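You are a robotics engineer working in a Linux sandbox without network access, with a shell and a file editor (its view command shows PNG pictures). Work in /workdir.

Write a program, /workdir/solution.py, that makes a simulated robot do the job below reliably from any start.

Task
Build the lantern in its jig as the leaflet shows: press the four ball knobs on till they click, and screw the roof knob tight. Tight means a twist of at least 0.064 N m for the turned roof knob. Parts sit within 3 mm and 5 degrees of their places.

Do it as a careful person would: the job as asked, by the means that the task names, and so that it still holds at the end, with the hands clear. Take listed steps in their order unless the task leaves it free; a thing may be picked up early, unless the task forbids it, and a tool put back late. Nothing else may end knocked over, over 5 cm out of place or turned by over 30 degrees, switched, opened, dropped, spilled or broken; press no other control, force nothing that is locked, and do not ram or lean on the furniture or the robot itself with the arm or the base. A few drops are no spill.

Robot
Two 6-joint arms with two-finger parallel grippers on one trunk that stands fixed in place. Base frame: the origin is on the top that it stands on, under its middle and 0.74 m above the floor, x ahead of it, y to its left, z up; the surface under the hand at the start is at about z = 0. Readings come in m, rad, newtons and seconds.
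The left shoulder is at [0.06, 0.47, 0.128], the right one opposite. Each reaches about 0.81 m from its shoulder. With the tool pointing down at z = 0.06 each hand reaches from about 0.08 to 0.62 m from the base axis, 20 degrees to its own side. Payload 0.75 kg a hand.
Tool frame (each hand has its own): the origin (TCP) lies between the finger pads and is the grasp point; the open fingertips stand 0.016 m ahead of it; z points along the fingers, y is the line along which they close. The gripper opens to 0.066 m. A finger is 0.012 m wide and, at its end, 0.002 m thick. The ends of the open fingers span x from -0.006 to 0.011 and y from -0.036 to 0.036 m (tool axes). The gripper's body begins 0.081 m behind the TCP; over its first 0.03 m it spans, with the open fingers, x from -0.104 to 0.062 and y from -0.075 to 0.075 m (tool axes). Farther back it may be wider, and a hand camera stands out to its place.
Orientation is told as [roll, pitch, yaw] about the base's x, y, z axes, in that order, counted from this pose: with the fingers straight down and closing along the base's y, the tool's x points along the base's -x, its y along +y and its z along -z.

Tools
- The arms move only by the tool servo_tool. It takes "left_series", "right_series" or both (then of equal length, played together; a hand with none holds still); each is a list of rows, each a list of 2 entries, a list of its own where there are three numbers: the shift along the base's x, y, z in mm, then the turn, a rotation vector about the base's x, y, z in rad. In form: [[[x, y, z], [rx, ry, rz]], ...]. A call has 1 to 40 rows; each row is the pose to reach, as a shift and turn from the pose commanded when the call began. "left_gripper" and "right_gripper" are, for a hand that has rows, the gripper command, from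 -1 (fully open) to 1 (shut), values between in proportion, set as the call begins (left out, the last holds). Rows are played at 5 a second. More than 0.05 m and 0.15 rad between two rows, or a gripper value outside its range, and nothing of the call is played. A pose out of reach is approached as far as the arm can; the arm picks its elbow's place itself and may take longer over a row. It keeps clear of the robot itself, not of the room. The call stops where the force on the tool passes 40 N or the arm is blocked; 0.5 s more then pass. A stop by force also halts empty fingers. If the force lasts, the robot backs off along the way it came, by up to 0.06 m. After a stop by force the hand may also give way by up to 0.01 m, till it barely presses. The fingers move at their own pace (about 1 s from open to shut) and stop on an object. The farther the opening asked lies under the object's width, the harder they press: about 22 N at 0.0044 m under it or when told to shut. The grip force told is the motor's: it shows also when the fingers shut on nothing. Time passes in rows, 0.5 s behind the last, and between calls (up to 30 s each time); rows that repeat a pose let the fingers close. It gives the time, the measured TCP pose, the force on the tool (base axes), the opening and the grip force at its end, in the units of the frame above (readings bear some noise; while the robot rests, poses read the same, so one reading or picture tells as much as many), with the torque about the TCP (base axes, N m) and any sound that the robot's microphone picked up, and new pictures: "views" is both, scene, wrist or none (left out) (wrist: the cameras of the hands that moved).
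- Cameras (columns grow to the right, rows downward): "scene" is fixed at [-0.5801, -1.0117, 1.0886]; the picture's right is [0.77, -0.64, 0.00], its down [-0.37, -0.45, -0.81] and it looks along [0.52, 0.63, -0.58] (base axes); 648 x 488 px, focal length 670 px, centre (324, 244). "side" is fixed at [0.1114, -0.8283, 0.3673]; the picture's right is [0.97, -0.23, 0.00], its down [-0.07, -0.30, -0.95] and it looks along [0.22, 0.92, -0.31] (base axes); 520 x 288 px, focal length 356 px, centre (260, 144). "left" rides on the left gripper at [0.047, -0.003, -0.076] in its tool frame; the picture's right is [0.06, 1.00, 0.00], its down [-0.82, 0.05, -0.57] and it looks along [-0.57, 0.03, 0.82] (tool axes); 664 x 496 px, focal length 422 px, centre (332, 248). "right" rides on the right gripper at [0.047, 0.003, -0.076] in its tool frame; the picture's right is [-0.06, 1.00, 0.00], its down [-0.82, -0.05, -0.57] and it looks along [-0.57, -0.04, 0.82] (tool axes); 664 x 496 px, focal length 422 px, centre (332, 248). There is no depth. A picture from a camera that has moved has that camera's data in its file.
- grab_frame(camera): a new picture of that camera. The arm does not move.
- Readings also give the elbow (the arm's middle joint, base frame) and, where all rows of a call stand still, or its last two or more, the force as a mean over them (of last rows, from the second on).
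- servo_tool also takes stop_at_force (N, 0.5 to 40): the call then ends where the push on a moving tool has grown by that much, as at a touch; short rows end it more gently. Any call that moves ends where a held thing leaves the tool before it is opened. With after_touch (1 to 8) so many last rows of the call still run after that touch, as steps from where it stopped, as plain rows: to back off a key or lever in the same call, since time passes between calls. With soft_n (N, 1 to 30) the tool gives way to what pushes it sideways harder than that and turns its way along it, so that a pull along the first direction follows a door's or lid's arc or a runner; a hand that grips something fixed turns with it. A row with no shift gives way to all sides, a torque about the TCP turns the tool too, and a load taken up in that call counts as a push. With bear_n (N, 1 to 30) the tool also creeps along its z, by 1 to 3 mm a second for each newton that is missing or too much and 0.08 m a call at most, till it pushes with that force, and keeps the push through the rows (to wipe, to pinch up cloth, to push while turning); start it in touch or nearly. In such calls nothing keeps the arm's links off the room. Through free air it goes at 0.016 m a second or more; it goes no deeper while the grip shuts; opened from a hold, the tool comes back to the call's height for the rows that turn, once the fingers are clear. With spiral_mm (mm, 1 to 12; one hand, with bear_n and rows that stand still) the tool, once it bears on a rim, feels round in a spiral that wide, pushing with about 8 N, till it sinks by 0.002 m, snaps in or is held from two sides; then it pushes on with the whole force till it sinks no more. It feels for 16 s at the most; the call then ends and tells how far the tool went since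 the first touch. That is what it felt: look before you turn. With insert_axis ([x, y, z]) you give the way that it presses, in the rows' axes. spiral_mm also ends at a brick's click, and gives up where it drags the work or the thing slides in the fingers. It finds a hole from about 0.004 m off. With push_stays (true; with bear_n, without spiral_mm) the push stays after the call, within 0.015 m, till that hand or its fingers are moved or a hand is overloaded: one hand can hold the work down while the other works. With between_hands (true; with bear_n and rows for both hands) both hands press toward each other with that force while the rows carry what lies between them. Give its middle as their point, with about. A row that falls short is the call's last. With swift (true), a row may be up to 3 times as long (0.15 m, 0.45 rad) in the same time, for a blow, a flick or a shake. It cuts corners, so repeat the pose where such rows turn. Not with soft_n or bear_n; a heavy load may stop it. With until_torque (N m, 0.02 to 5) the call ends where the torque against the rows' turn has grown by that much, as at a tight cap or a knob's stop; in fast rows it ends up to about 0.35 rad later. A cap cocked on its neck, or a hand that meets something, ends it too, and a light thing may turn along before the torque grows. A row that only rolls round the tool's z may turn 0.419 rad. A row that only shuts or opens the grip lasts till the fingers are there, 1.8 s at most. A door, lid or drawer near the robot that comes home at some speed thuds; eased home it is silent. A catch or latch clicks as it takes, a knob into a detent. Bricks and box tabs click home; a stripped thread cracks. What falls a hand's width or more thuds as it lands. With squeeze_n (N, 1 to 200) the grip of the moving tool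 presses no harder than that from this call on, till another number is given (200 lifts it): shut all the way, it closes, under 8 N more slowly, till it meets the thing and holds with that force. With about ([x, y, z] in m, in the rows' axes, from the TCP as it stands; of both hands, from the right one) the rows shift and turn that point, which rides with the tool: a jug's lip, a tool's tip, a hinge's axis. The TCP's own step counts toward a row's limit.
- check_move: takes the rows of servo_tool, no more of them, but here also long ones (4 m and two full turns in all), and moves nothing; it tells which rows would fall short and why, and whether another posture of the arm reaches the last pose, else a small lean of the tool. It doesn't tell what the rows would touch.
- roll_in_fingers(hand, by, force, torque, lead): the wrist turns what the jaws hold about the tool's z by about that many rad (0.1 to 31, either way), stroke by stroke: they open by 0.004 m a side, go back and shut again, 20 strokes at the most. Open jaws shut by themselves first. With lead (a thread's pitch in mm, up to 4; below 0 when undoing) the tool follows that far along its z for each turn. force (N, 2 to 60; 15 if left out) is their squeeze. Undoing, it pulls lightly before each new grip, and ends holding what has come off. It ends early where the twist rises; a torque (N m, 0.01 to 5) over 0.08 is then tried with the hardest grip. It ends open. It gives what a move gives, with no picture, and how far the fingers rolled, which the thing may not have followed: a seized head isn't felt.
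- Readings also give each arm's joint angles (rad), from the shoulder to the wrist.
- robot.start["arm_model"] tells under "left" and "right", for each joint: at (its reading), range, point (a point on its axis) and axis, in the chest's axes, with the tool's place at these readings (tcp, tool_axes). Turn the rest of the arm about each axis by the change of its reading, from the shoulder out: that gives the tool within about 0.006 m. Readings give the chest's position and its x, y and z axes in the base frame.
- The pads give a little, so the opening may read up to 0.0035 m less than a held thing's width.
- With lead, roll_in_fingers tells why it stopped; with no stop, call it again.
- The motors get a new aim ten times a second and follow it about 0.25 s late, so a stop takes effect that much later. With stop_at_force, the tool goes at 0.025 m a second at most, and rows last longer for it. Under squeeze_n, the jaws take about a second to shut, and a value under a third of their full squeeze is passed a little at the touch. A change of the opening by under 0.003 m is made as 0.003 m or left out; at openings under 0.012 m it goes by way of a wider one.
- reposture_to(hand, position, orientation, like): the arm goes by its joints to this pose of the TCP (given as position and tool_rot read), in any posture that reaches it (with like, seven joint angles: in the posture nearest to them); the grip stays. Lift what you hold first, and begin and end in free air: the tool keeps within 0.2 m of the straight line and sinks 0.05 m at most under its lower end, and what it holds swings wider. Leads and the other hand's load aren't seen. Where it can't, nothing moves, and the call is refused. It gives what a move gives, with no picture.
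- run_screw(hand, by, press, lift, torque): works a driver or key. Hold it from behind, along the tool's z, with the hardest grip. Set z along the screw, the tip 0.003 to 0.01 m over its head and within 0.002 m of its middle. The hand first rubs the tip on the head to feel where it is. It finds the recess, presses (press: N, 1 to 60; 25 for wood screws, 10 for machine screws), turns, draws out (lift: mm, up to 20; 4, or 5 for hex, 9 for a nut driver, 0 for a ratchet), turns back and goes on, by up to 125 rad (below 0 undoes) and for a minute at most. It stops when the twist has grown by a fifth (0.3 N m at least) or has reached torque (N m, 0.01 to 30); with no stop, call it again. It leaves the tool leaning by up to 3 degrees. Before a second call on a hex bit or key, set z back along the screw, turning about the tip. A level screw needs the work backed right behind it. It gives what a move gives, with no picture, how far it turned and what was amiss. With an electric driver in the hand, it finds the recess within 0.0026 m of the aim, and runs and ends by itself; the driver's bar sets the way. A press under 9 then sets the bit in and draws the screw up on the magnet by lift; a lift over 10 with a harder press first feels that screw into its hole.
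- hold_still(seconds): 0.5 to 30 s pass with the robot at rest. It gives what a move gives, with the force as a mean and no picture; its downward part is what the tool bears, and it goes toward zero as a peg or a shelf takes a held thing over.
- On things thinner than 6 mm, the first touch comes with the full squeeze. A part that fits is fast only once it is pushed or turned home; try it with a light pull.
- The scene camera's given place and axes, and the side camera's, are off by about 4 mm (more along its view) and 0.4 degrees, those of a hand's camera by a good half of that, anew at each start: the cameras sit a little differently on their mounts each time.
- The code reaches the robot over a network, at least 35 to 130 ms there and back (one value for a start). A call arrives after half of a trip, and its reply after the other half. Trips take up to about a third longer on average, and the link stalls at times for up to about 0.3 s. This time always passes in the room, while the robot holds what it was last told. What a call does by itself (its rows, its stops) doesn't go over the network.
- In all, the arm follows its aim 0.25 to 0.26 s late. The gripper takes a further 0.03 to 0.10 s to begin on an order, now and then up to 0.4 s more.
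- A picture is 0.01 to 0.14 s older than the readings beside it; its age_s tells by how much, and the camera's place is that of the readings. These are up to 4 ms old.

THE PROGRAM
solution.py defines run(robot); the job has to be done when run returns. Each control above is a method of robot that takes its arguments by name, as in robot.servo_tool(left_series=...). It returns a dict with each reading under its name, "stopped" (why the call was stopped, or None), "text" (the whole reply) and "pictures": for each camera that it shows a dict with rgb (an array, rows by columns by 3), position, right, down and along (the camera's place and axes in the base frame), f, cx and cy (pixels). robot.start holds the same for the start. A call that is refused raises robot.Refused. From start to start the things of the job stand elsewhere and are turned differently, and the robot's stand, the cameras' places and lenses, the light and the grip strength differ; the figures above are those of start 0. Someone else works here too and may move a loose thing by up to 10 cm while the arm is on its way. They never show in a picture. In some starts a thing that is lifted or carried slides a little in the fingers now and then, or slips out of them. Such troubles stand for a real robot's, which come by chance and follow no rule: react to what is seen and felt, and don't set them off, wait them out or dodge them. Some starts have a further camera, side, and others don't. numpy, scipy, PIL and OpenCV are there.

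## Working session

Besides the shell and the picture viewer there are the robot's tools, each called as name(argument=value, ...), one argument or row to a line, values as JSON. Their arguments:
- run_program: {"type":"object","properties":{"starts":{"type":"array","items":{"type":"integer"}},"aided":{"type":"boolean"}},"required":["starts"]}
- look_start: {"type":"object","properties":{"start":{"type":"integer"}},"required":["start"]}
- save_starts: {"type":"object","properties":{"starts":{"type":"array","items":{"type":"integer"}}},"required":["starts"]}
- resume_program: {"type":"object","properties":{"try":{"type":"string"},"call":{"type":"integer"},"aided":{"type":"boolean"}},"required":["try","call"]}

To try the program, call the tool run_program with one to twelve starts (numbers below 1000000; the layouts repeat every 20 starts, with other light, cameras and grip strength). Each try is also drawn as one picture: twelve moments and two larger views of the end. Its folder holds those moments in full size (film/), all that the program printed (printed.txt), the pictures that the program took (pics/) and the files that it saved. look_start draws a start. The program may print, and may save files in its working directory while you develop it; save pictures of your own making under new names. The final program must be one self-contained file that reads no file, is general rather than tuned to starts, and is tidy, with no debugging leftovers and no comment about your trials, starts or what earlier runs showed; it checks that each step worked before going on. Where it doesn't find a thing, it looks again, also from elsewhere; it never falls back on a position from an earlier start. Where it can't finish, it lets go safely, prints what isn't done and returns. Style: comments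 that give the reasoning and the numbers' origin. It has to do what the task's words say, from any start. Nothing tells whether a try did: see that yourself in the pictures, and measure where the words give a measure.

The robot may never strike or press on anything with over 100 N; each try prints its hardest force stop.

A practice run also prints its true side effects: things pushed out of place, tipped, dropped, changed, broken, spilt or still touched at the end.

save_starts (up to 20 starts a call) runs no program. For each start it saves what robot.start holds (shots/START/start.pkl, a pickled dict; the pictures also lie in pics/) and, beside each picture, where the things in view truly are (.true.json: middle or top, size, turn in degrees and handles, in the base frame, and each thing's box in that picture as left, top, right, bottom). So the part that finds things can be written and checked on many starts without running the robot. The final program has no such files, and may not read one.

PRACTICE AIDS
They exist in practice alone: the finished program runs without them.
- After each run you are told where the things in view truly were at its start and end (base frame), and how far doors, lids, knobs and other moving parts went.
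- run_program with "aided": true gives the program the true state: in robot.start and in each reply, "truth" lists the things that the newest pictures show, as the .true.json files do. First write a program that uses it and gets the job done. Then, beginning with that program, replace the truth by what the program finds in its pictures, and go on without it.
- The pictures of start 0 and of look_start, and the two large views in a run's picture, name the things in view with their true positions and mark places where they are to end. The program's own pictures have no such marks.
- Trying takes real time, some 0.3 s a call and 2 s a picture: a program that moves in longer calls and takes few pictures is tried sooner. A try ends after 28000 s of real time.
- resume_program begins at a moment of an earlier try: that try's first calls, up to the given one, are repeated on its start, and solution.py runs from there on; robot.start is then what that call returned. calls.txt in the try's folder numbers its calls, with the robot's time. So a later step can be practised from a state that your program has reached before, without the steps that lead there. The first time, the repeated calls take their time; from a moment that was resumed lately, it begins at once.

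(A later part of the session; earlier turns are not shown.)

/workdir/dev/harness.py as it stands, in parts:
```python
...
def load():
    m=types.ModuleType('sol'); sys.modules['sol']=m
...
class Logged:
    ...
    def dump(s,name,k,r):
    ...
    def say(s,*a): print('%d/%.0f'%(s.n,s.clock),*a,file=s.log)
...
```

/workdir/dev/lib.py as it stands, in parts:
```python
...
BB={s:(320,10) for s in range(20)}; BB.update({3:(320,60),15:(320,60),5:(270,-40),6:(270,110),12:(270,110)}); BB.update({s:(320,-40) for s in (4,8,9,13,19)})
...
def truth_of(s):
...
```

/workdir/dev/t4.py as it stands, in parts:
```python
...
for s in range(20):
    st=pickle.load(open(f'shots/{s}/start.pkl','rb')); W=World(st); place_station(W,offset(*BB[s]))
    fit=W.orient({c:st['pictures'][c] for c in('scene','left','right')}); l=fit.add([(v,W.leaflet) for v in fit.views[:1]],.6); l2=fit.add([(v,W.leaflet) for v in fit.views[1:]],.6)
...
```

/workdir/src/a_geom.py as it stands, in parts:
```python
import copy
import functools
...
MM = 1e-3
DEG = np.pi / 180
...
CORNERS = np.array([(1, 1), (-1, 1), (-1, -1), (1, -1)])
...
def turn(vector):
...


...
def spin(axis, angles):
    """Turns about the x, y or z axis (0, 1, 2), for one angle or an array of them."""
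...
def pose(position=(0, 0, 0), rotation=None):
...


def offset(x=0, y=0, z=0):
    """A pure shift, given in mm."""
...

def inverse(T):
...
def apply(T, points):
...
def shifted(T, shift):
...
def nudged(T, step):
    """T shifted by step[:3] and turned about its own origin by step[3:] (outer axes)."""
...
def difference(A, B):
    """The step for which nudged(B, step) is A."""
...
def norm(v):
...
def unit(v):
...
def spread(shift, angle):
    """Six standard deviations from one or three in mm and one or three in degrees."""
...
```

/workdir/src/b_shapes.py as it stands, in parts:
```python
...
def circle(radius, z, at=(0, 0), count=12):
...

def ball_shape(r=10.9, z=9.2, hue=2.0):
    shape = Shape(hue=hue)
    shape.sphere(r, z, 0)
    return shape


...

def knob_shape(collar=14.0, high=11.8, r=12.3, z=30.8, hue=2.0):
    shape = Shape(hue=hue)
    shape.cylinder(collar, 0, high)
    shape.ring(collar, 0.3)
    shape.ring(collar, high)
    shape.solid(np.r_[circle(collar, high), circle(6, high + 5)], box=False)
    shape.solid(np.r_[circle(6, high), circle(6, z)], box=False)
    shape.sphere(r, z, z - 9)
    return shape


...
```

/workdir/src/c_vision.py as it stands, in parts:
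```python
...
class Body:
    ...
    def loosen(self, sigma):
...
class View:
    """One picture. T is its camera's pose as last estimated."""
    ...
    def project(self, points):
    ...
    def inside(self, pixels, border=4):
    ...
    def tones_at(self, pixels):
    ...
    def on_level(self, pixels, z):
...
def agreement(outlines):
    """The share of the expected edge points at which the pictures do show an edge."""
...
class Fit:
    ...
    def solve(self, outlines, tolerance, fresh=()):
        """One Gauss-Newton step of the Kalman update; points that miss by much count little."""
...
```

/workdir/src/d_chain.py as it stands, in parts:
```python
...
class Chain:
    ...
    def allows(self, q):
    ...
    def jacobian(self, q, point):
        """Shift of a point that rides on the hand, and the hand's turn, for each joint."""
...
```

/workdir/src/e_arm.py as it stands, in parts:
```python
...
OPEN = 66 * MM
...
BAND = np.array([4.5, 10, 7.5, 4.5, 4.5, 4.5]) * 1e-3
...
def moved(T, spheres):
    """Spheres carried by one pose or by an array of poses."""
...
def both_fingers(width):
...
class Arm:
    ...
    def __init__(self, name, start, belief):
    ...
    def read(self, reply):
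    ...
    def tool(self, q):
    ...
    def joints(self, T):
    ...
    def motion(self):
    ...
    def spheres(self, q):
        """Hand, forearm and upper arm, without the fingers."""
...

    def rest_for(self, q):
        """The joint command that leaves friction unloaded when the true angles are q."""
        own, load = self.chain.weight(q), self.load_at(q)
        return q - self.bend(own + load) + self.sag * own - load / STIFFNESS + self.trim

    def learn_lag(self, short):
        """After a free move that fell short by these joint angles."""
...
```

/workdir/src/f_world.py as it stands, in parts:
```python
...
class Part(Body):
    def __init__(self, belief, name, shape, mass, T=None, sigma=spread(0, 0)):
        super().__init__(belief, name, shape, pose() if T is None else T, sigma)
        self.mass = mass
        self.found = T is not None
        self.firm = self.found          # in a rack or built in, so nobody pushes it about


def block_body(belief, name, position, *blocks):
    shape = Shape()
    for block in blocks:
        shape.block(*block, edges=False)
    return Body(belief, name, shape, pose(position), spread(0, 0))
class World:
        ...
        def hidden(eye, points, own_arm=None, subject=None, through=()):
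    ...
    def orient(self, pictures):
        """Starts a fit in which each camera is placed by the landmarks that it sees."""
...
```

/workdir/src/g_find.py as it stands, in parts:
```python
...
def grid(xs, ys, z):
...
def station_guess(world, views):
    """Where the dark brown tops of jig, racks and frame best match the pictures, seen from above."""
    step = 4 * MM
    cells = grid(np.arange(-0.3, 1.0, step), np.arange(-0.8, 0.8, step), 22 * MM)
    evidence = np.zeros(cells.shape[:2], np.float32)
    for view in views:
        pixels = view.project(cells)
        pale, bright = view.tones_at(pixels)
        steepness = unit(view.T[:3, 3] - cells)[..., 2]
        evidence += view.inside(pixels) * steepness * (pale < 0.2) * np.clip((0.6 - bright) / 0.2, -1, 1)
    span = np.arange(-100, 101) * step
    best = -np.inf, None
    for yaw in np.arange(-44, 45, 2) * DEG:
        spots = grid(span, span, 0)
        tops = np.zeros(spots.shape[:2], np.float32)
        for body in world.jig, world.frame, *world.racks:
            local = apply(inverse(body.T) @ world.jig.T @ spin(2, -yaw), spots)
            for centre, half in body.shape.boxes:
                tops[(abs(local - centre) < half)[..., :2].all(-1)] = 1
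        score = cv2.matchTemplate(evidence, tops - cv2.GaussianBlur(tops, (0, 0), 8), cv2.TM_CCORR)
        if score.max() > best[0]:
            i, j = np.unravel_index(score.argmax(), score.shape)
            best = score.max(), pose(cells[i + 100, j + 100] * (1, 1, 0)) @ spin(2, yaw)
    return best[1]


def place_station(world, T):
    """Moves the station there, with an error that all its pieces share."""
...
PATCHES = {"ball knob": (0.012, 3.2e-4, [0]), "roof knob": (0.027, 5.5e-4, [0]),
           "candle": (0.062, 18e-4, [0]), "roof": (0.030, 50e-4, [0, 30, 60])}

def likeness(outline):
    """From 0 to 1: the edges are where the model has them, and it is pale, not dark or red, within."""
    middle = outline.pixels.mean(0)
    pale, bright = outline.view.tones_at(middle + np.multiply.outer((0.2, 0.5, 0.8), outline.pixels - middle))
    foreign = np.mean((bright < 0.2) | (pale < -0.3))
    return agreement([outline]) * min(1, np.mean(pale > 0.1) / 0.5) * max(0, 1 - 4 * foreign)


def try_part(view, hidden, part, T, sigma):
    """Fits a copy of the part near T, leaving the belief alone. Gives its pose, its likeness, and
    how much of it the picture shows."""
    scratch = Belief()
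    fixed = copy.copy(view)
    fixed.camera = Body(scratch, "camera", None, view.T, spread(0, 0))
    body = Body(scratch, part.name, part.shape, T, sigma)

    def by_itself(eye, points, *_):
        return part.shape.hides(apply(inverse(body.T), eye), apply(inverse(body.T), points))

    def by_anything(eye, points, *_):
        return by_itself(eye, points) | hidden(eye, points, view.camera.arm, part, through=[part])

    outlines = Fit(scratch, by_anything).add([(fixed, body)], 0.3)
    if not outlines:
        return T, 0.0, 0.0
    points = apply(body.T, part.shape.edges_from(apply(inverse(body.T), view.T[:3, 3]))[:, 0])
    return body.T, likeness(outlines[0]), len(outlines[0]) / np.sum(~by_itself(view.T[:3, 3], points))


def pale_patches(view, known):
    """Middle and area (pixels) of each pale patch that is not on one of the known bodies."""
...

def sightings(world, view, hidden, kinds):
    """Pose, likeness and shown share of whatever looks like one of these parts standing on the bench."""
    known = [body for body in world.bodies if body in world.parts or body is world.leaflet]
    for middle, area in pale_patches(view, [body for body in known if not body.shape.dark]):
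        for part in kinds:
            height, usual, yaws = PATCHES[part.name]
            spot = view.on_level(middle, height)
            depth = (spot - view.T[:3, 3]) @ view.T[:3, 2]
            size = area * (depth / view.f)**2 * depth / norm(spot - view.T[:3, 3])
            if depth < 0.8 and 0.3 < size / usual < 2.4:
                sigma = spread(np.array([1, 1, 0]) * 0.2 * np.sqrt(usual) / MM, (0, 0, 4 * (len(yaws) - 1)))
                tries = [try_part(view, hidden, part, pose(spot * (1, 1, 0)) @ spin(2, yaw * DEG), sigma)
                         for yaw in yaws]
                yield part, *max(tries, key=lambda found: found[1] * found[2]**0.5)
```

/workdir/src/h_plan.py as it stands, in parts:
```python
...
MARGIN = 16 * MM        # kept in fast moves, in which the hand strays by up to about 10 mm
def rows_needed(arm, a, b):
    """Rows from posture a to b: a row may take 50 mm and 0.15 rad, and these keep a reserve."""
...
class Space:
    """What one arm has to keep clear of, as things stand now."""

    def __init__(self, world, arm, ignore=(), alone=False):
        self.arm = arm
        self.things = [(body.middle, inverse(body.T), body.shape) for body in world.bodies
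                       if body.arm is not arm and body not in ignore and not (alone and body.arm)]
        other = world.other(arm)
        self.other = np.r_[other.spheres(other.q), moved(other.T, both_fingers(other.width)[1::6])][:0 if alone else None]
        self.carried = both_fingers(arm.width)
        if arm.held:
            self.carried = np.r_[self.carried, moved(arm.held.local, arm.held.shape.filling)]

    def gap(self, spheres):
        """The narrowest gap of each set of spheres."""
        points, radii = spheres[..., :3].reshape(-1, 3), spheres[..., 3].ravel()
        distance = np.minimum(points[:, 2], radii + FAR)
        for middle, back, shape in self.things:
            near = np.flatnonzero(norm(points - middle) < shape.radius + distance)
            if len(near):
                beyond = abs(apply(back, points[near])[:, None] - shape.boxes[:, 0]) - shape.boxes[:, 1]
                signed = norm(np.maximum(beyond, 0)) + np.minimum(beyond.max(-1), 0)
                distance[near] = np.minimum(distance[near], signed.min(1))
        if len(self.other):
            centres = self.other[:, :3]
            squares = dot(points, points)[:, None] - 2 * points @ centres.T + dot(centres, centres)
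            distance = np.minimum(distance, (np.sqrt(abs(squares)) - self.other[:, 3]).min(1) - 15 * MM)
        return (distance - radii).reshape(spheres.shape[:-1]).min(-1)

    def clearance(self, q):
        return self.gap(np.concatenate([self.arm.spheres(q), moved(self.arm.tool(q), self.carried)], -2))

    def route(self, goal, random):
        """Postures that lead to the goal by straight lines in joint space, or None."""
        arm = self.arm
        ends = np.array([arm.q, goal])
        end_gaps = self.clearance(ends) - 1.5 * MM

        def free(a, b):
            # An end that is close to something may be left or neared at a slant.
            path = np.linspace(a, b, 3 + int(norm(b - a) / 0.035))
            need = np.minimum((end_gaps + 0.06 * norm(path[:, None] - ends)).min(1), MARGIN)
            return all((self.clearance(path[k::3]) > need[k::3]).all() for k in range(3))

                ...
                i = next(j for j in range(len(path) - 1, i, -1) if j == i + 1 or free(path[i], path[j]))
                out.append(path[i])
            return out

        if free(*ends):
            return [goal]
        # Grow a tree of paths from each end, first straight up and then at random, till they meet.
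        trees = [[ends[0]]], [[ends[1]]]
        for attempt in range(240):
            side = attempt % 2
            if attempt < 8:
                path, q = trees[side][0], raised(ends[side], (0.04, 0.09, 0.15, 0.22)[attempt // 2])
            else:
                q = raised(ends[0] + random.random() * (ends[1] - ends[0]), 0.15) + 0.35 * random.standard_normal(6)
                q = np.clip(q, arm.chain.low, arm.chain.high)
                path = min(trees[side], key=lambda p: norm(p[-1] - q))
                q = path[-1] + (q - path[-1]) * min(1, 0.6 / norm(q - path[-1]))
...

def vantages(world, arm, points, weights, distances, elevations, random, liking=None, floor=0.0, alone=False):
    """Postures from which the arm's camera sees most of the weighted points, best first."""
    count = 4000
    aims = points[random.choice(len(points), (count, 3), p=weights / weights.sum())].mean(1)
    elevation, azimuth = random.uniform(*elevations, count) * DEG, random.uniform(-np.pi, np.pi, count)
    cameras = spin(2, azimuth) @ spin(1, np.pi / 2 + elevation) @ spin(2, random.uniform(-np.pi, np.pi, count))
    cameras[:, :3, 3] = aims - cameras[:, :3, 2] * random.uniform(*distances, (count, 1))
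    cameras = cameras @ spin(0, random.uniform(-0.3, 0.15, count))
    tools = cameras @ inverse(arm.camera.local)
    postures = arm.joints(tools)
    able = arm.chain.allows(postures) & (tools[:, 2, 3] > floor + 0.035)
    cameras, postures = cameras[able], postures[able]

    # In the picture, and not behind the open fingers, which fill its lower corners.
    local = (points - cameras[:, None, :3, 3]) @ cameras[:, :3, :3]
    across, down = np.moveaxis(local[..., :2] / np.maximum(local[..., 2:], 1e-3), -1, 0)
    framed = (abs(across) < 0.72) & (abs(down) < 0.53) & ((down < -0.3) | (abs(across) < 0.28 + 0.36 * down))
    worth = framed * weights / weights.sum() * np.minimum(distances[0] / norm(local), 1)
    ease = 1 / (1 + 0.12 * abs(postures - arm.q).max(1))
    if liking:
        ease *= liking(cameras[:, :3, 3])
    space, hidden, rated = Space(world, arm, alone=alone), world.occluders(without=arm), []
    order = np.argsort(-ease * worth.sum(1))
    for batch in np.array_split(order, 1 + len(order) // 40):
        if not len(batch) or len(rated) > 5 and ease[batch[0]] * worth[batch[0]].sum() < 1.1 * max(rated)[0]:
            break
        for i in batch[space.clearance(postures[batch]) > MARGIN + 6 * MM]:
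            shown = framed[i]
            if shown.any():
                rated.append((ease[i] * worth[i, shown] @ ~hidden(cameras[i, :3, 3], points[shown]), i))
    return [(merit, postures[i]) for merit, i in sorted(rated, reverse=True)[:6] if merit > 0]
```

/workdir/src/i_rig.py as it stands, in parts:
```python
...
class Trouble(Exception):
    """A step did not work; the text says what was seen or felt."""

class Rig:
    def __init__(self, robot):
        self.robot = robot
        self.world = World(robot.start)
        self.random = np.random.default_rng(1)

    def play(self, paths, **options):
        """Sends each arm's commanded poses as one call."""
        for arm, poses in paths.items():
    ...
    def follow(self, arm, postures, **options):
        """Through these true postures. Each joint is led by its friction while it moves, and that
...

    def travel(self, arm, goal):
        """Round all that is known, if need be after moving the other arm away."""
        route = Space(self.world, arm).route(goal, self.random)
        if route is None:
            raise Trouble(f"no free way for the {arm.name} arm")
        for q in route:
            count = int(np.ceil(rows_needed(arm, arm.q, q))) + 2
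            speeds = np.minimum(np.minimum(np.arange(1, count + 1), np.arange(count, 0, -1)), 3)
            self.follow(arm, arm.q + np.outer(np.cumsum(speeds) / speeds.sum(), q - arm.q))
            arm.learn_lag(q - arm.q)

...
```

```bash
cd /workdir; python3 - <<'E'
s=open('src/b_shapes.py').read()
s=s.replace("r=10.9, z=9.2, hue=2.0","r=10.93, z=9.4, hue=2.5").replace("r=12.3, z=30.8, hue=2.0","r=12.42, z=30.95, hue=2.2")
open('src/b_shapes.py','w').write(s)
s=open('src/g_find.py').read()
a=s.index('def likeness'); b=s.index('def try_part')
s=s[:a]+'''def likeness(outline):
    """From 0 to 1: the edges are where the model has them, and it is pale, not dark or red, within."""
    middle = outline.view.project(outline.body.middle)
    spokes = outline.pixels - middle
    pale, bright = outline.view.tones_at(middle + np.multiply.outer((0.2, 0.5, 0.8), spokes))
    foreign = np.mean((bright < 0.2) | (pale < -0.3))
    score = agreement([outline]) * min(1, np.mean(pale > 0.1) / 0.5) * max(0, 1 - 4 * foreign)
    if outline.body.name == "ball knob":
        # Any round white bulge has a ball's outline; only a ball has bare bench all round it.
        around, _ = outline.view.tones_at(middle + np.multiply.outer((1.25, 1.5), spokes))
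        score *= np.mean((abs(around) < 0.2).all(0)) * min(1, np.percentile(bright, 90) / 0.85)
    return score


'''+s[b:]
s=s[:s.index('def sightings')]+'''def sightings(world, view, hidden, kinds):
    """Likeness and pose of whatever looks like one of these parts standing on the bench."""
    known = [part for part in world.parts if part.found and not part.shape.dark] + [world.leaflet]
    for middle, area in pale_patches(view, known):
        for part in kinds:
            height, usual, yaws = PATCHES[part.name]
            spot = view.on_level(middle, height)
            depth = (spot - view.T[:3, 3]) @ view.T[:3, 2]
            size = area * (depth / view.f)**2 * depth / norm(spot - view.T[:3, 3])
            if depth < 0.7 and 0.35 < size / usual < 2.4 and not hidden(view.T[:3, 3], spot[None], view.camera.arm)[0]:
                sigma = spread(np.array([1, 1, 0]) * 0.2 * np.sqrt(usual) / MM, (0, 0, 4 * (len(yaws) - 1)))
                for yaw in yaws:
                    T, score, shown = try_part(view, hidden, part, pose(spot * (1, 1, 0)) @ spin(2, yaw * DEG), sigma)
                    if shown > 0.65:
                        yield score, part.name, T


def take_stock(world, view, hidden):
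    """Drops the loose parts that are no longer where they were, and adopts missing ones that show."""
    for part in world.parts:
        if part.loose and view.inside(view.project(part.middle)) and norm(part.middle - view.T[:3, 3]) < 0.5:
            _, score, shown = try_part(view, hidden, part, part.T, STANDING)
            if shown > 0.8 and score < 0.3:
                note('gone', part.name, part.T[:2, 3] / MM, score)  #dev
                part.found = False
    kinds = {part.name: part for part in world.parts if not part.found and part.name in PATCHES}
    for score, name, T in sorted(sightings(world, view, hidden, kinds.values()), key=lambda s: -s[0]):
        part = next((p for p in world.parts if p.name == name and not p.found), None)
        if score > 0.45: note('sight', name, T[:2, 3] / MM, '%.2f' % score)  #dev
        if part and score > 0.58 and Space(world, world.arms[0], alone=True).gap(moved(T, part.shape.filling)) > -5 * MM:
            part.put(T, STANDING)
            part.found = True
'''
s=s.replace('''

def likeness''','''STANDING = spread((2.5, 2.5, 0), (0, 0, 2))


def likeness''')
open('src/g_find.py','w').write(s)
s=open('src/f_world.py').read()
s=s.replace('''pushes it about
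''','''pushes it about
        self.built = False

    @property
    def loose(self):
        return self.found and not (self.firm or self.built or self.arm) and self.name in PATCHES
''')
open('src/f_world.py','w').write(s)
s=open('src/a_geom.py').read()
s+='''

note = snap = checkpoint = lambda *a, **k: None  #dev
'''
open('src/a_geom.py','w').write(s)
E
cat >> src/h_plan.py <<'E'


PAD = np.array([2.5, 0, 12]) * MM       # middle of the patch by which a fingertip grips

# For each part: its width between the fingers (mm), how many turns about its axis leave it the
# same, and the places (mm) where the fingers may close on it along its y.
GRIPS = {
    "candle": (48, 18, [(0, 0, 48)]),
    "post": (22, 4, [(0, 0, 106)]),
    "panel": (4, 2, [(x, 0, 112.5) for x in (0, -12, 12, -24, 24)]),
    "frame": (35, 4, [(0, y, 6.8) for y in (-57.5, 57.5)]),
    "ball knob": (22, 18, [(0, 0, 8.5)]),
    "roof": (32, 4, [(0, 0, 50)]),
    "roof knob": (28, 18, [(0, 0, 7.5)]),
}

Plan = collections.namedtuple("Plan", "cost arm grip pick place")


def strain(arm, q):
    """Small for postures far from the stops and from a straight elbow or wrist."""
    room = np.minimum(q - arm.chain.low, arm.chain.high - q)
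    return np.where(arm.chain.allows(q), np.exp(-abs(room) / (12 * DEG)) @ [0.3, 0.3, 1, 0.3, 1, 0.3]
                    + 0.1 * q[..., 3]**2, np.inf)


def plan_grip(world, part, seat, lift, depth, arms, clutter):
    """The best way to take the part and set it on its seat with one grip, or None. The far side of
    the jig is only within reach if the hand leans, which it may do about the line of closing.
    `grip` is the tool's pose on the part, once that is turned by `pick` and the seat by `place`."""
    width, count, spots = GRIPS[part.name]
    turns = spin(2, np.arange(count) * 2 * np.pi / count)
    choices = list(itertools.product(spots, np.arange(-60, 61, 5) * DEG))
    grips = np.array([offset(*spot) @ spin(1, lean) @ pose(rotation=DOWN) @ pose(-PAD) for spot, lean in choices])
    dislike = np.array([1.5 * lean**2 + abs(spot[0]) / 40 for spot, lean in choices])
    plans = []
    for arm in arms:
        space = Space(world, arm, ignore=[part], alone=True)
        ends = []
        for T, rise, spare in (part.T, lift, 20), (seat, depth, 8):
            tools = T @ turns @ grips[:, None]
            q = arm.joints(np.array([tools, offset(z=rise) @ tools, tools @ offset(z=-50)]))
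            ends.append((strain(arm, q).max(0), q, both_fingers(min(OPEN, (width + spare) * MM))))
        both = np.isfinite(ends[0][0].min(1) + ends[1][0].min(1))
        for cost, q, fingers in ends:
            able = np.isfinite(cost) & both[:, None]
            if able.any():
                tips = moved(arm.tool(q[0, able]), fingers)
                close = space.gap(tips + (0, 0, 2 * MM, 0)) / MM
                wide = space.gap(arm.spheres(q[0, able])) / MM
                cost[able] += np.where((close > 1.5) & (wide > 5), 0, np.inf) + np.exp(-abs(close) / 3) + 2 * np.exp(-abs(wide) / 8)
                if len(clutter):
                    gaps = (norm(tips[:, 1::3, None, :3] - clutter) - tips[:, 1::3, 3:]).min((1, 2))
                    cost[able] += 3 * np.exp(-gaps / (10 * MM))
        total = dislike + ends[0][0].min(1) + ends[1][0].min(1)
        best = total.argmin()
        if np.isfinite(total[best]):
            plans.append(Plan(total[best], arm, grips[best], *(turns[cost[best].argmin()] for cost, _, _ in ends)))
    return min(plans, key=lambda plan: plan.cost, default=None)
E
cat > dev/t5.py <<'E'
from lib import *
for s in (0,3,4,5,6,7,12,13):
    st=pickle.load(open(f'shots/{s}/start.pkl','rb')); W=World(st); place_station(W,offset(*BB[s]))
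    for n,c in truth_of(s):
        p=next(p for p in W.parts if p.name==n and not p.found); p.put(pose(np.r_[c,0]),STANDING); p.found=True
    J=W.jig.T; jobs=[(W.candle,J@offset(z=22),30,30)]
    jobs+=[(p,J@offset(*c*56,26),30,30) for p,c in zip(W.posts[::-1],CORNERS[[3,2,0,1]])]
    jobs+=[(p,J@spin(2,a*DEG)@offset(0,56,26),30,150) for p,a in zip(W.panels,(180,270,90,0))]
    jobs+=[(W.frame,J@offset(z=146),30,35)]+[(p,J@offset(*c*56,156),30,25) for p,c in zip(W.balls,CORNERS)]+[(W.roof,J@offset(z=148),30,45),(W.knob,J@offset(z=208),30,25)]
    out=[];t=time.time()
    for p,seat,l,d in jobs:
        pl=plan_grip(W,p,seat,l,d,W.arms,[])
        out.append(p.name[:2]+(' NONE' if pl is None else ' %s%.0f/%.0f(%.1f)'%(pl.arm.name[0],np.arcsin(pl.grip[0,2])/DEG,apply(pl.grip,PAD)[0]/MM,pl.cost)))
        p.put(seat,STANDING)
    print(s,'%.0fs'%(time.time()-t),' '.join(out))
E
export OMP_NUM_THREADS=1 OPENBLAS_NUM_THREADS=1; sed -i 's/^import copy/import collections\nimport copy/' src/a_geom.py; python3 dev/t5.py
```

```text
0 1s ca l15/0(0.4) po l30/0(0.7) po l20/0(0.4) po l15/0(0.3) po l10/0(0.2) pa l55/0(3.2) pa l-35/0(1.0) pa l25/0(0.6) pa l-25/0(0.7) fr r15/0(0.4) ba r30/0(1.3) ba r20/0(0.9) ba r10/0(0.7) ba r-15/0(0.7) ro r25/0(0.6) ro l20/0(1.0)
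3 1s ca l5/0(0.2) po l20/0(0.4) po l15/0(0.2) po l10/0(0.2) po l5/0(0.1) pa l-40/0(1.6) pa l-25/0(0.7) pa l15/0(0.4) pa l-15/0(0.5) fr r20/0(0.5) ba r40/0(1.8) ba l5/0(0.5) ba r15/0(0.7) ba r20/0(0.9) ro r35/0(0.9) ro l15/0(0.9)
4 1s ca l15/0(0.3) po l40/0(1.2) po l25/0(0.6) po l20/0(0.4) po l10/0(0.2) pa r55/0(2.5) pa l-40/0(1.5) pa l-30/0(0.8) pa l-35/0(1.2) fr r10/0(0.2) ba r-25/0(1.1) ba r-15/0(0.7) ba r5/0(0.5) ba r-15/0(0.7) ro r20/0(0.4) ro r-20/0(1.0)
5 1s ca r-5/0(0.2) po l30/0(0.9) po l20/0(0.5) po l15/0(0.3) po l10/0(0.2) pa r50/0(2.1) pa l-35/0(1.2) pa l25/0(0.7) pa l-30/0(1.1) fr r10/0(0.2) ba r-20/0(0.9) ba r-15/0(0.8) ba r5/0(0.5) ba r5/0(0.5) ro r15/0(0.3) ro r10/0(0.9)
6 1s ca l-5/0(0.1) po l10/0(0.2) po l5/0(0.2) po l5/0(0.1) po l5/0(0.1) pa l-20/0(0.8) pa l15/0(0.4) pa l10/0(0.3) pa l10/0(0.3) fr l15/0(0.3) ba r45/0(2.3) ba l20/0(0.9) ba l-20/0(1.0) ba r25/0(1.0) ro r40/0(1.1) ro l5/0(0.7)
7 1s ca l10/0(0.3) po l30/0(0.7) po l20/0(0.4) po l15/0(0.3) po l10/0(0.2) pa l55/0(3.2) pa l-35/0(1.0) pa l25/0(0.6) pa l-25/0(0.7) fr r15/0(0.4) ba r30/0(1.3) ba r20/0(0.9) ba r-15/0(0.7) ba r-15/0(0.7) ro r25/0(0.6) ro r20/0(1.1)
12 1s ca l-5/0(0.1) po l10/0(0.2) po l5/0(0.2) po l5/0(0.1) po l5/0(0.1) pa l-20/0(0.8) pa l15/0(0.4) pa l10/0(0.3) pa l10/0(0.3) fr l15/0(0.3) ba r45/0(2.3) ba l0/0(0.5) ba l-5/0(0.6) ba r25/0(1.1) ro r40/0(1.1) ro l10/0(0.7)
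13 1s ca l20/0(0.8) po l40/0(1.2) po l25/0(0.6) po l20/0(0.4) po l10/0(0.2) pa r55/0(2.5) pa l-40/0(1.5) pa l-30/0(0.8) pa l-35/0(1.2) fr r10/0(0.2) ba r-25/0(1.0) ba r-15/0(0.8) ba r5/0(0.5) ba r10/0(0.6) ro r20/0(0.4) ro r-20/0(0.9)
```

```bash
cd /workdir; python3 - <<'E'
s=open('src/h_plan.py').read()
s=s.replace("""    tools = cameras @ inverse(arm.camera.local)
""","""    cameras[0] = arm.camera.T
    tools = cameras @ inverse(arm.camera.local)
""")
s=s.replace("ease = 1 / (1 + 0.12 * abs(postures - arm.q).max(1))","ease = 1 / (1 + 0.25 * abs(postures - arm.q).max(1)**0.5)")
open('src/h_plan.py','w').write(s)
s=open('src/i_rig.py').read()
s=s[:s.index('    def travel')]+'''    def travel(self, arm, goal, then=(), **options):
        """Round all that is known. The other arm draws back if it is in the way, also of the
        postures that are to follow."""
        postures = np.array([goal, *then])
        space = Space(self.world, arm)
        crowded = space.other_gap(space.spheres(postures)).min() < MARGIN
        route = None if crowded else space.route(goal, self.random, tries=12)
        if route is None:
            self.draw_back(self.world.other(arm))
            route = Space(self.world, arm).route(goal, self.random)
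        self.drive(arm, route, **options)

    def draw_back(self, arm):
        """To a folded posture over the arm's own foot, pointing ahead."""
        goal = np.r_[np.array([0, -120, 105, 0, 90]) * DEG, np.clip(arm.q[5], -2, 2)]
        if norm(goal - arm.q) > 0.1:
            self.drive(arm, Space(self.world, arm).route(goal, self.random))

    def drive(self, arm, route, **options):
        if route is None:
            raise Trouble(f"no free way for the {arm.name} arm")
        for q in route:
            count = int(np.ceil(rows_needed(arm, arm.q, q))) + 2
            self.follow(arm, arm.q + np.outer(eased(count), q - arm.q), **options)
            arm.learn_lag(q - arm.q)

    def glide(self, arm, T, step=12 * MM, **options):
        """In a straight line to a true pose."""
        start = arm.T
        way = difference(T, start)
        count = 2 + int(max(norm(way[:3]) / step, norm(way[3:]) / 0.1))
        return self.follow(arm, arm.joints(np.array([nudged(start, way * share) for share in eased(count)])), **options)

    def settle(self, arm, T, point, tolerance, tries=10):
        """Brings a point of the tool frame, and the tool's turn, to within the tolerances of T.
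        Every joint that is moved lands about 1 mrad off, so as few as possible are."""
        subsets = np.array(list(itertools.product((0, 1), repeat=6)))[1:]
        for attempt in range(tries + 1):
            here = arm.T @ pose(point)
            error = difference(T @ pose(point), here) / tolerance
            if abs(error).max() < 1 or attempt == tries:
                note('  settle', attempt, error * tolerance / spread(1, 1))  #dev
                return abs(error).max() < 1
            J = arm.chain.jacobian(arm.q, here[:3, 3]) / tolerance[:, None] * subsets[:, None]
            steps = np.linalg.solve(J.swapaxes(1, 2) @ J + np.eye(6) / 0.1**2, (error @ J)[..., None])
            left = error - (J @ steps)[..., 0]
            step = steps[np.argmin((left**4).sum(1) + 0.04 * subsets.sum(1)), :, 0]
            goal = arm.q + step
            self.follow(arm, np.linspace(arm.q, goal, 2 + int(abs(step).max() / 0.01))[1:])
            if VERBOSE: note('   step', error * tolerance / spread(1, 1), step * 1e3, (goal - arm.q) * 1e3)  #dev
            arm.trim = np.clip(arm.trim + 0.6 * (goal - arm.q), -1.2 * BAND, 1.2 * BAND)

    def look(self, *arms):
        reply = self.play({arm: [arm.command] for arm in arms}, views="wrist")
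        return self.world.orient({arm.name: reply["pictures"][arm.name] for arm in arms})

    def grip(self, arm, width, **options):
        """The fingers take up to a second, and may start half a second late."""
        rows = 4 + int(5 * abs(width - arm.width) / OPEN)
        return self.play({arm: [arm.command] * rows}, **opening(arm, width), **options)

    def view_from(self, arm, points, weights, distances, elevations, **wishes):
        """Takes the arm to where its camera sees these points well."""
        for _, q in vantages(self.world, arm, points, weights, distances, elevations, self.random, **wishes):
            if norm(q - arm.q) < 0.01 and arm.width > OPEN - 4 * MM:
                return True
            route = Space(self.world, arm).route(q, self.random, tries=40)
            if route:
                self.drive(arm, route[:-1])
                self.drive(arm, route[-1:], **opening(arm, OPEN))
                return True
        return False
VERBOSE = True  #dev
'''
s=s.replace('''class Rig:''','''def eased(count):
    """Shares of the way for each row, with a gentle start and end."""
    speeds = np.minimum(np.minimum(np.arange(1, count + 1), np.arange(count, 0, -1)), 3)
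    return np.cumsum(speeds) / speeds.sum()


def opening(arm, width):
    return {arm.name + "_gripper": float(np.clip(1 - 2 * width / OPEN, -1, 1))}


class Rig:''')
open('src/i_rig.py','w').write(s)
s=open('src/h_plan.py').read()
a=s.index("        if len(self.other):"); b=s.index("    def route")
s=s[:a]+'''        return (distance - radii).reshape(spheres.shape[:-1]).min(-1)

    def other_gap(self, spheres):
        """The same for the other arm, which gets a wider berth."""
        points, centres = spheres[..., :3], self.other[:, :3]
        squares = dot(points, points)[..., None] - 2 * points @ centres.T + dot(centres, centres)
        return ((np.sqrt(abs(squares)) - self.other[:, 3]).min(-1) - spheres[..., 3]).min(-1) - 15 * MM

    def spheres(self, q):
        return np.concatenate([self.arm.spheres(q), moved(self.arm.tool(q), self.carried)], -2)

    def clearance(self, q):
        spheres = self.spheres(q)
        return np.minimum(self.gap(spheres), self.other_gap(spheres))

'''+s[b:]
a=s.index("    def __init__(self, world, arm, ignore"); b=s.index("    def gap")
s=s[:a]+'''    def __init__(self, world, arm=None, ignore=()):
        self.things = [(body.middle, inverse(body.T), body.shape) for body in world.bodies
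                       if not body.arm and body not in ignore]
        if arm:
            other = world.other(arm)
            self.arm, self.carried = arm, arm.carried()
            self.other = np.r_[other.spheres(other.q), moved(other.T, other.carried()[1::3])]

'''+s[b:]
s=s.replace("def route(self, goal, random):","def route(self, goal, random, tries=300):").replace("range(240)","range(tries)")
s=s.replace(", alone=alone)",")").replace(", floor=0.0, alone=False",", floor=0.0").replace("Space(world, arm, ignore=[part], alone=True)","Space(world, ignore=[part])")
s=s.replace("    order = np.argsort(-ease","    space.carried = both_fingers(OPEN)\n    order = np.argsort(-ease")
open('src/h_plan.py','w').write(s)
s=open('src/g_find.py').read()
s=s.replace("Space(world, world.arms[0], alone=True)","Space(world)")
open('src/g_find.py','w').write(s)
s=open('src/e_arm.py').read()
s=s.replace('''    def rest_for''','''    def carried(self):
        """Spheres for the fingers and what they hold, in the tool frame."""
        fingers = both_fingers(self.width)
        return np.r_[fingers, moved(self.held.local, self.held.shape.filling)] if self.held else fingers

    def rest_for''')
open('src/e_arm.py','w').write(s)
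E
cat > src/j_task.py <<'E'


# ---------------------------------------------------------------- handling parts

# How a part may lie otherwise than expected between the fingers (tool axes, about the pads).
IN_HAND = spread((1.0, 0.4, 1.0), (1.0, 2.5, 1.2))


def surface_points(body):
    return apply(body.T, np.r_[body.shape.edges[::2, 0], body.shape.corners])


class Builder(Rig):

    # ------------------------------------------------------------ looking round

    def find_station(self):
        world, pictures = self.world, self.robot.start["pictures"]
        place_station(world, station_guess(world, [View(pictures["scene"], world.cameras["scene"])]))
        fit = world.orient({"scene": pictures["scene"]})
        fit.add([(fit.views[0], world.leaflet)], 0.6)
        fit = self.look(*world.arms)
        fit.add([(view, world.leaflet) for view in fit.views], 0.6)
        for view in fit.views:
            fit.add([(view, finger) for finger in view.camera.arm.fingers], 0.6)
        snap('start', fit)  #dev

    def survey(self, wanted, near=None, least=0):
        """Looks over the bench from ever new places until the wanted parts are found."""
        world = self.world
        cells = grid(np.arange(0.02, 0.68, 0.025), np.arange(-0.6, 0.61, 0.025), 12 * MM).reshape(-1, 3)
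        cells = cells[Space(world).gap(np.c_[cells, 0 * cells[:, 0]][:, None]) > 11 * MM]
        weights = 1 / (1 + (norm(cells - world.jig.middle) / 0.45)**6)
        if near is not None:
            weights = 0.02 * weights + np.exp(-(norm((cells - near)[:, :2]) / 0.12)**2)
        for count in range(16):
            if count >= least and all(part.found for part in wanted):
                return
            shares = [weights * (norm(cells - arm.chain.shoulder) < 0.68) * (arm.held is None) for arm in world.arms]
            side = count % 2 if count < least else np.argmax([share.sum() for share in shares])
            arm = world.arms[side]
            if not self.view_from(arm, cells, shares[side], (0.3, 0.44), (50, 90), floor=0.15):
                self.draw_back(world.other(arm))
            fit = self.look(arm)
            view = fit.views[0]
            fit.add([(view, finger) for finger in arm.fingers], 0.6)
            fit.add([(view, world.leaflet)], 0.6)
            take_stock(world, view, fit.hidden)
            snap('survey', fit)  #dev
            shown = view.inside(view.project(cells), 20) & ~fit.hidden(view.T[:3, 3], cells, arm)
            weights *= 1 - 0.75 * shown * np.minimum(1, 0.42 / norm(cells - view.T[:3, 3]))**3

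    def locate(self, fit, part):
        """Refines a part that should stand where it was last seen. False if it does not."""
        part.put(part.T, STANDING if part.loose else spread(0.7, 0.5))
        outlines = fit.add([(view, part) for view in fit.views], 0.5)
        note('  locate', part.name, sum(map(len, outlines)), '%.2f' % agreement(outlines), self.world.belief.x[part.slot] / spread(1, 1))  #dev
        snap('locate', fit, outlines)  #dev
        return agreement(outlines) >= 0.5

    # ------------------------------------------------------------ taking and holding

    def fetch(self, part, seat, lift, depth):
        """Takes the part and lifts it. Returns the turn of the seat that suits the grip."""
        world = self.world
        width = GRIPS[part.name][0] * MM
        for _ in range(5):
            if not part.found:
                self.survey([part], part.T[:3, 3])
            if not part.found:
                raise Trouble(f"the {part.name} is nowhere to be seen")
            plan = plan_grip(world, part, seat, lift, depth, world.arms, [])
            if plan is None:
                raise Trouble(f"no hand reaches the {part.name} and its place")
            arm, grip = plan.arm, plan.pick @ plan.grip
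            note('FETCH', part.name, arm.name, 'lean %.0f cost %.1f' % (np.arcsin(plan.grip[0, 2]) / DEG, plan.cost), apply(plan.grip, PAD) / MM)  #dev
            part.firm = False
            if self.approach(arm, part, grip, min(OPEN, width + 20 * MM)):
                break
            part.found = False
        else:
            raise Trouble(f"the {part.name} is never where it was seen")
        before = part.T
        reply = self.grip(arm, 0)
        note('  gripped %.1f %.1fN' % (arm.width / MM, reply[arm.name + '_grip_force']), difference(arm.T, part.T @ grip) / spread(1, 1))  #dev
        if not -6 * MM < arm.width - width < 2 * MM:
            raise Trouble(f"the fingers did not close on the {part.name}")
        self.take_hold(arm, part, before)
        self.glide(arm, offset(z=lift) @ arm.T, 8 * MM)
        part.put(part.local @ plan.pick, IN_HAND, arm, pose(PAD))
        return arm, plan.place

    def approach(self, arm, part, grip, width):
        postures = arm.joints(np.array([part.T @ grip @ offset(z=-back) for back in (50, 0)]))
        self.travel(arm, postures[0], postures[1:], **opening(arm, max(width, 46 * MM)))
        if not self.locate(self.look(arm), part):
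            return False
        self.glide(arm, part.T @ grip @ offset(z=-22), **opening(arm, width))
        self.settle(arm, part.T @ grip @ offset(z=-22), PAD, spread(2.5, 1.5), 3)
        self.glide(arm, part.T @ grip, 8 * MM)
        if not self.locate(self.look(arm), part):
            self.glide(arm, arm.T @ offset(z=-50))
            return False
        self.settle(arm, part.T @ grip, PAD, spread(0.9, 1), 6)
        return True

    def take_hold(self, arm, part, T):
        """The fingers centre what they grip, and square it to their faces."""
        local = pose(-PAD) @ inverse(arm.T) @ T
        across = local[1, :3]
        if GRIPS[part.name][1] <= 4:
            across = np.round(across)
        local = pose(rotation=turn(np.cross(local[:3, :3] @ unit(across * (1, 1, 0)), EY))) @ local
        spots = apply(local, np.array([apply(spin(2, k * np.pi / 2), GRIPS[part.name][2][0]) for k in range(4)]) * MM)
        local = shifted(local, PAD - EY * spots[norm(spots).argmin(), 1])
        part.put(local, IN_HAND, arm, pose(PAD))
        arm.held = part

    def watch(self, arm, mates, spots, used):
        """Brings the other hand's camera to where it sees the joint, from a side not yet used."""
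        groups = [surface_points(body) for body in [arm.held] + mates]
        weights = []
        for points in groups:
            near = np.exp(-norm(points[:, None] - spots) / (15 * MM))
            weights.append((near / near.sum(0)).mean(1) + 0.5 / len(points))
        middle = spots.mean(0)

        def liking(eyes):
            bearings = unit((eyes - middle)[:, :2])
            return np.prod([1 - 0.6 * (bearings @ old)**2 for old in used], axis=0)

        watcher = self.world.other(arm)
        self.view_from(watcher, np.vstack(groups), np.concatenate(weights), (0.19, 0.32), (12, 45), liking=liking)
        used.append(unit((watcher.camera.T[:3, 3] - middle)[:2]))

    def measure(self, arm, mates, doubt=0.3):
        """Both cameras look at the held part and at what it is to join."""
        part = arm.held
        part.loosen(IN_HAND * doubt)
        before = part.T
        fit = self.look(self.world.other(arm), arm)
        outlines = fit.add([(view, part) for view in fit.views], 0.5)
        if agreement(outlines) < 0.5:
            part.loosen(IN_HAND * 3)
            outlines = fit.add([(view, part) for view in fit.views], 0.5)
        M = part.motion() - mates[0].motion(); M = M[:3] + np.cross(M[3:].T, part.T[:3, 3]).T  #dev
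        note('  measure', [(len(o), round(agreement([o]), 2).item()) for o in outlines], [(sum(map(len, v.marks)), round(float(agreement(v.marks)), 2)) for v in fit.views], 'moved', difference(part.T, before) / spread(1, 1), 'hand', self.world.belief.x[part.slot] / spread(1, 1), 'sd', np.sqrt(np.diag(M @ self.world.belief.P @ M.T)) / MM, 'w %.1f' % (arm.width / MM))  #dev
        snap('measure', fit, outlines)  #dev
        if agreement(outlines) < 0.5:
            raise Trouble(f"the {part.name} is not seen in the fingers")

    def offer(self, arm, mouth, mates, spots, tolerance):
        """Sets the held part's foot into the joint. `mouth()` is its pose on touching the rim."""
        part, used = arm.held, []
        foot = np.mean(spots, 0)
        for attempt in range(9):
            if attempt % 3 == 0:
                self.watch(arm, mates, apply(mouth(), spots), used)
            for round_ in range(3):
                self.measure(arm, mates)
                # The last millimetres are the shoulder's alone: it is about level with the joint, so
                # the foot goes nearly straight down, and friction holds the other joints where they are.
                point = apply(part.local, foot)
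                q = arm.joints(mouth() @ inverse(part.local))
                down = np.eye(6)[1] / -arm.chain.jacobian(q, apply(mouth(), foot))[2, 1]
                hover = arm.tool(q - 3 * MM * down)
                far = norm(apply(hover, point) - apply(arm.T, point)) > 6 * MM
                if far:
                    rise = max(0, (apply(arm.T, point) - apply(hover, point))[2])
                    self.settle(arm, shifted(hover, rise * EZ), point, spread((1.2, 1.2, 4), 0.8), 4)
                    self.glide(arm, offset(z=1) @ hover, 6 * MM)
                self.settle(arm, hover, point, tolerance * (2 if far else 1))
                if not far:
                    break
            start, sunk = arm.q, 0
            above = apply(part.T, foot)[2] - apply(mouth(), foot)[2]
            for push in 3, 5.5, 8:
                self.lean(arm, start + (above + push * MM) * down)
                sunk = apply(mouth(), foot)[2] - apply(part.T, foot)[2]
                note('  peck', push, (apply(part.T, foot) - apply(mouth(), foot)) / MM, (arm.q - start) * 1e3)  #dev
                if sunk > 2.5 * MM:
                    return
                if push * MM - sunk > 4.5 * MM:
                    break
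            self.follow(arm, np.linspace(arm.q, start - 1 * MM * down, 3)[1:])
        raise Trouble(f"the {part.name} does not go in")

    def lean(self, arm, q):
        """Aims the shoulder alone at q, from wherever it is aimed now."""
        aim = arm.chain.joints(arm.command)
        goal = aim.copy()
        goal[1] = arm.rest_for(q)[1] + 0.75 * BAND[1]
        self.play({arm: arm.chain.tool(np.r_[np.linspace(aim, goal, 4)[1:], [goal]])})

    def let_go(self, arm, T):
        part = arm.held
        self.play({arm: [arm.chain.tool(arm.rest_for(arm.q))]})
        self.grip(arm, min(OPEN, (GRIPS[part.name][0] + 10) * MM))
        arm.held = None
        part.put(T, spread(0.7, 0.8))
        self.glide(arm, arm.T @ offset(z=-50))

    def set_in(self, part, seat, depth, mates, spots, tolerance, lift=30, over=15):
        arm, turned = self.fetch(part, seat(), lift, depth + over)

        def mouth():
            return offset(z=depth) @ seat() @ turned

        self.travel(arm, arm.joints(offset(z=over) @ mouth() @ inverse(part.local)),
                    [arm.joints(seat() @ turned @ inverse(part.local))])
        self.offer(arm, mouth, mates, np.array(spots) * MM, tolerance)
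        reply = self.glide(arm, offset(z=-5) @ seat() @ turned @ inverse(part.local), 5 * MM)
        note('  lowered', difference(part.T, seat() @ turned) / spread(1, 1))  #dev
        self.let_go(arm, seat() @ turned)
        fit = self.look(*self.world.arms)
        outlines = fit.add([(view, part) for view in fit.views], 0.5)
        note('  PLACED', part.name, '%.2f' % agreement(outlines), difference(part.T, seat() @ turned) / spread(1, 1))  #dev
        snap('placed', fit, outlines)  #dev
        part.firm = part.built = True

    def steps(self):
        world, jig = self.world, self.world.jig
        out = [self.find_station, lambda: self.survey(world.parts, least=4)]
        out.append(lambda: self.set_in(world.candle, lambda: jig.T @ offset(z=21), 5, [jig], circle(24, 0, count=4), spread((0.5, 0.5, 1.2), (1, 1, 5))))
        for post, corner in zip(world.posts[::-1], CORNERS[[3, 2, 0, 1]]):
            out.append(lambda post=post, corner=corner: self.set_in(post, lambda: jig.T @ offset(*corner * PITCH, BASE_TOP), 14, [jig], [(0, 0, -14)], spread((0.4, 0.4, 1.2), 0.8)))
        return out
E
cat >> dev/harness.py <<'E'
def draw(view,outlines,text):
    im=view.rgb[...,::-1].copy()
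    for l in outlines:
        if l.view is view:
            ok=(abs(l.misses)<1)&(l.trust>.25) if hasattr(l,'found') else np.ones(len(l))
            for p,k in zip(l.pixels,ok): cv2.circle(im,tuple(np.int32(p*16)),11,(0,255,0) if k else (0,0,255),-1,cv2.LINE_AA,4)
    cv2.putText(im,str(text),(5,18),0,0.55,(0,255,255),2); return im
def setup(robot):
    S=load(); R=Logged(robot); np.set_printoptions(suppress=True,precision=1,floatmode='fixed',linewidth=200); os.makedirs('o',exist_ok=True)
    S.note=R.say
    def snap(tag,fit,extra=()):
        for v in fit.views: cv2.imwrite('o/%04d_%s_%s.jpg'%(R.n,v.camera.name[0],tag),draw(v,list(v.marks)+fit.outlines+list(extra),'%d %s %s'%(R.n,v.camera.name,tag)))
    S.snap=snap
    def checkpoint(rig,k):
        r=rig.robot; rig.robot=None; pickle.dump((R.n,rig),open('ck%s.pkl'%k,'wb')); rig.robot=r; R.say('CHECKPOINT',k,'cpu %.0f'%time.process_time())
    S.checkpoint=checkpoint
    return S,R
def restore(R,d,k):
    n,rig=pickle.load(open(f'/workdir/runs/{d}/ck{k}.pkl','rb')); rig.robot=R; R.n=n
    for a in rig.world.arms: a.read(R.start)
    return rig
E
cat > solution.py <<'E'
import sys,traceback
sys.path[:0]=['/workdir/dev']
import harness
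def run(robot):
    S,R=harness.setup(robot); cfg=open('/workdir/dev/cfg').read().split()
    a,b=int(cfg[0]),int(cfg[1])
    rig=harness.restore(R,cfg[2],a) if a else S.Builder(R)
    try:
        for k,step in list(enumerate(rig.steps()))[a:b]:
            step(); S.checkpoint(rig,k+1)
    except Exception:
        R.say(traceback.format_exc())
E
echo 0 5 > dev/cfg; cat > dev/log.sh <<'E'
#!/bin/bash
# usage: log.sh [dir] ; prints the newest log
d=${1:-$(ls -d /workdir/runs/* | tail -1)}; [ -d "$d" ] || d=/workdir/runs/$d
sed -E 's/ +/ /g; s/\[ /[/g' $d/log.txt | cut -c1-${W:-260}
E
chmod +x dev/log.sh
```

```text
(no output)
```

run_program(
  starts=[0],
  aided=true,
)

```text
start 0: the program ran to its end; ended at 206 s after 82 calls; force stops 0; side effects: none; picture: runs/009_start0/film.png
truly, at the start (base frame, m): corner post middle [0.247, 0.165, 0.083], turned -90.0 degrees; cross panel middle [0.247, 0.285, 0.064], turned -90.0 degrees; corner post middle [0.309, 0.165, 0.083], turned -90.0 degrees; cross panel middle [0.309, 0.285, 0.064], turned -90.0 degrees; corner post middle [0.371, 0.165, 0.083], turned -90.0 degrees; cross panel middle [0.371, 0.285, 0.064], turned -90.0 degrees; corner post middle [0.433, 0.165, 0.083], turned -90.0 degrees; cross panel middle [0.433, 0.285, 0.064], turned -90.0 degrees; pillar candle middle [0.486, 0.073, 0.033], turned -160.0 degrees; square top frame middle [0.3, -0.19, 0.017], turned -90.0 degrees; tin roof middle [0.496, -0.2, 0.035], turned 89.0 degrees; ball knob middle [0.409, -0.301, 0.01], turned -145.0 degrees; ball knob middle [0.365, -0.325, 0.01], turned 97.0 degrees; ball knob middle [0.503, -0.108, 0.01], turned -66.0 degrees; ball knob middle [0.276, -0.361, 0.01], turned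 -119.0 degrees; turned roof knob middle [0.496, 0.222, 0.022], turned 144.0 degrees
truly, at the end (base frame, m): corner post middle [0.247, 0.165, 0.083], turned -90.0 degrees; cross panel middle [0.247, 0.285, 0.064], turned -90.0 degrees; corner post middle [0.309, 0.165, 0.083], turned -90.0 degrees; cross panel middle [0.309, 0.285, 0.064], turned -90.0 degrees; corner post middle [0.371, 0.165, 0.083], turned -90.0 degrees; cross panel middle [0.371, 0.285, 0.064], turned -90.0 degrees; corner post middle [0.433, 0.165, 0.083], turned -90.0 degrees; cross panel middle [0.433, 0.285, 0.064], turned -90.0 degrees; pillar candle middle [0.32, 0.01, 0.052], turned 160.0 degrees; square top frame middle [0.3, -0.19, 0.017], turned -90.0 degrees; tin roof middle [0.496, -0.2, 0.035], turned 89.0 degrees; ball knob middle [0.409, -0.301, 0.01], turned -145.0 degrees; ball knob middle [0.365, -0.325, 0.01], turned 97.0 degrees; ball knob middle [0.503, -0.108, 0.01], turned -66.0 degrees; ball knob middle [0.276, -0.361, 0.01], turned -119.0 degrees; turned roof knob middle [0.496, 0.222, 0.022], turned 144.0 degrees
```

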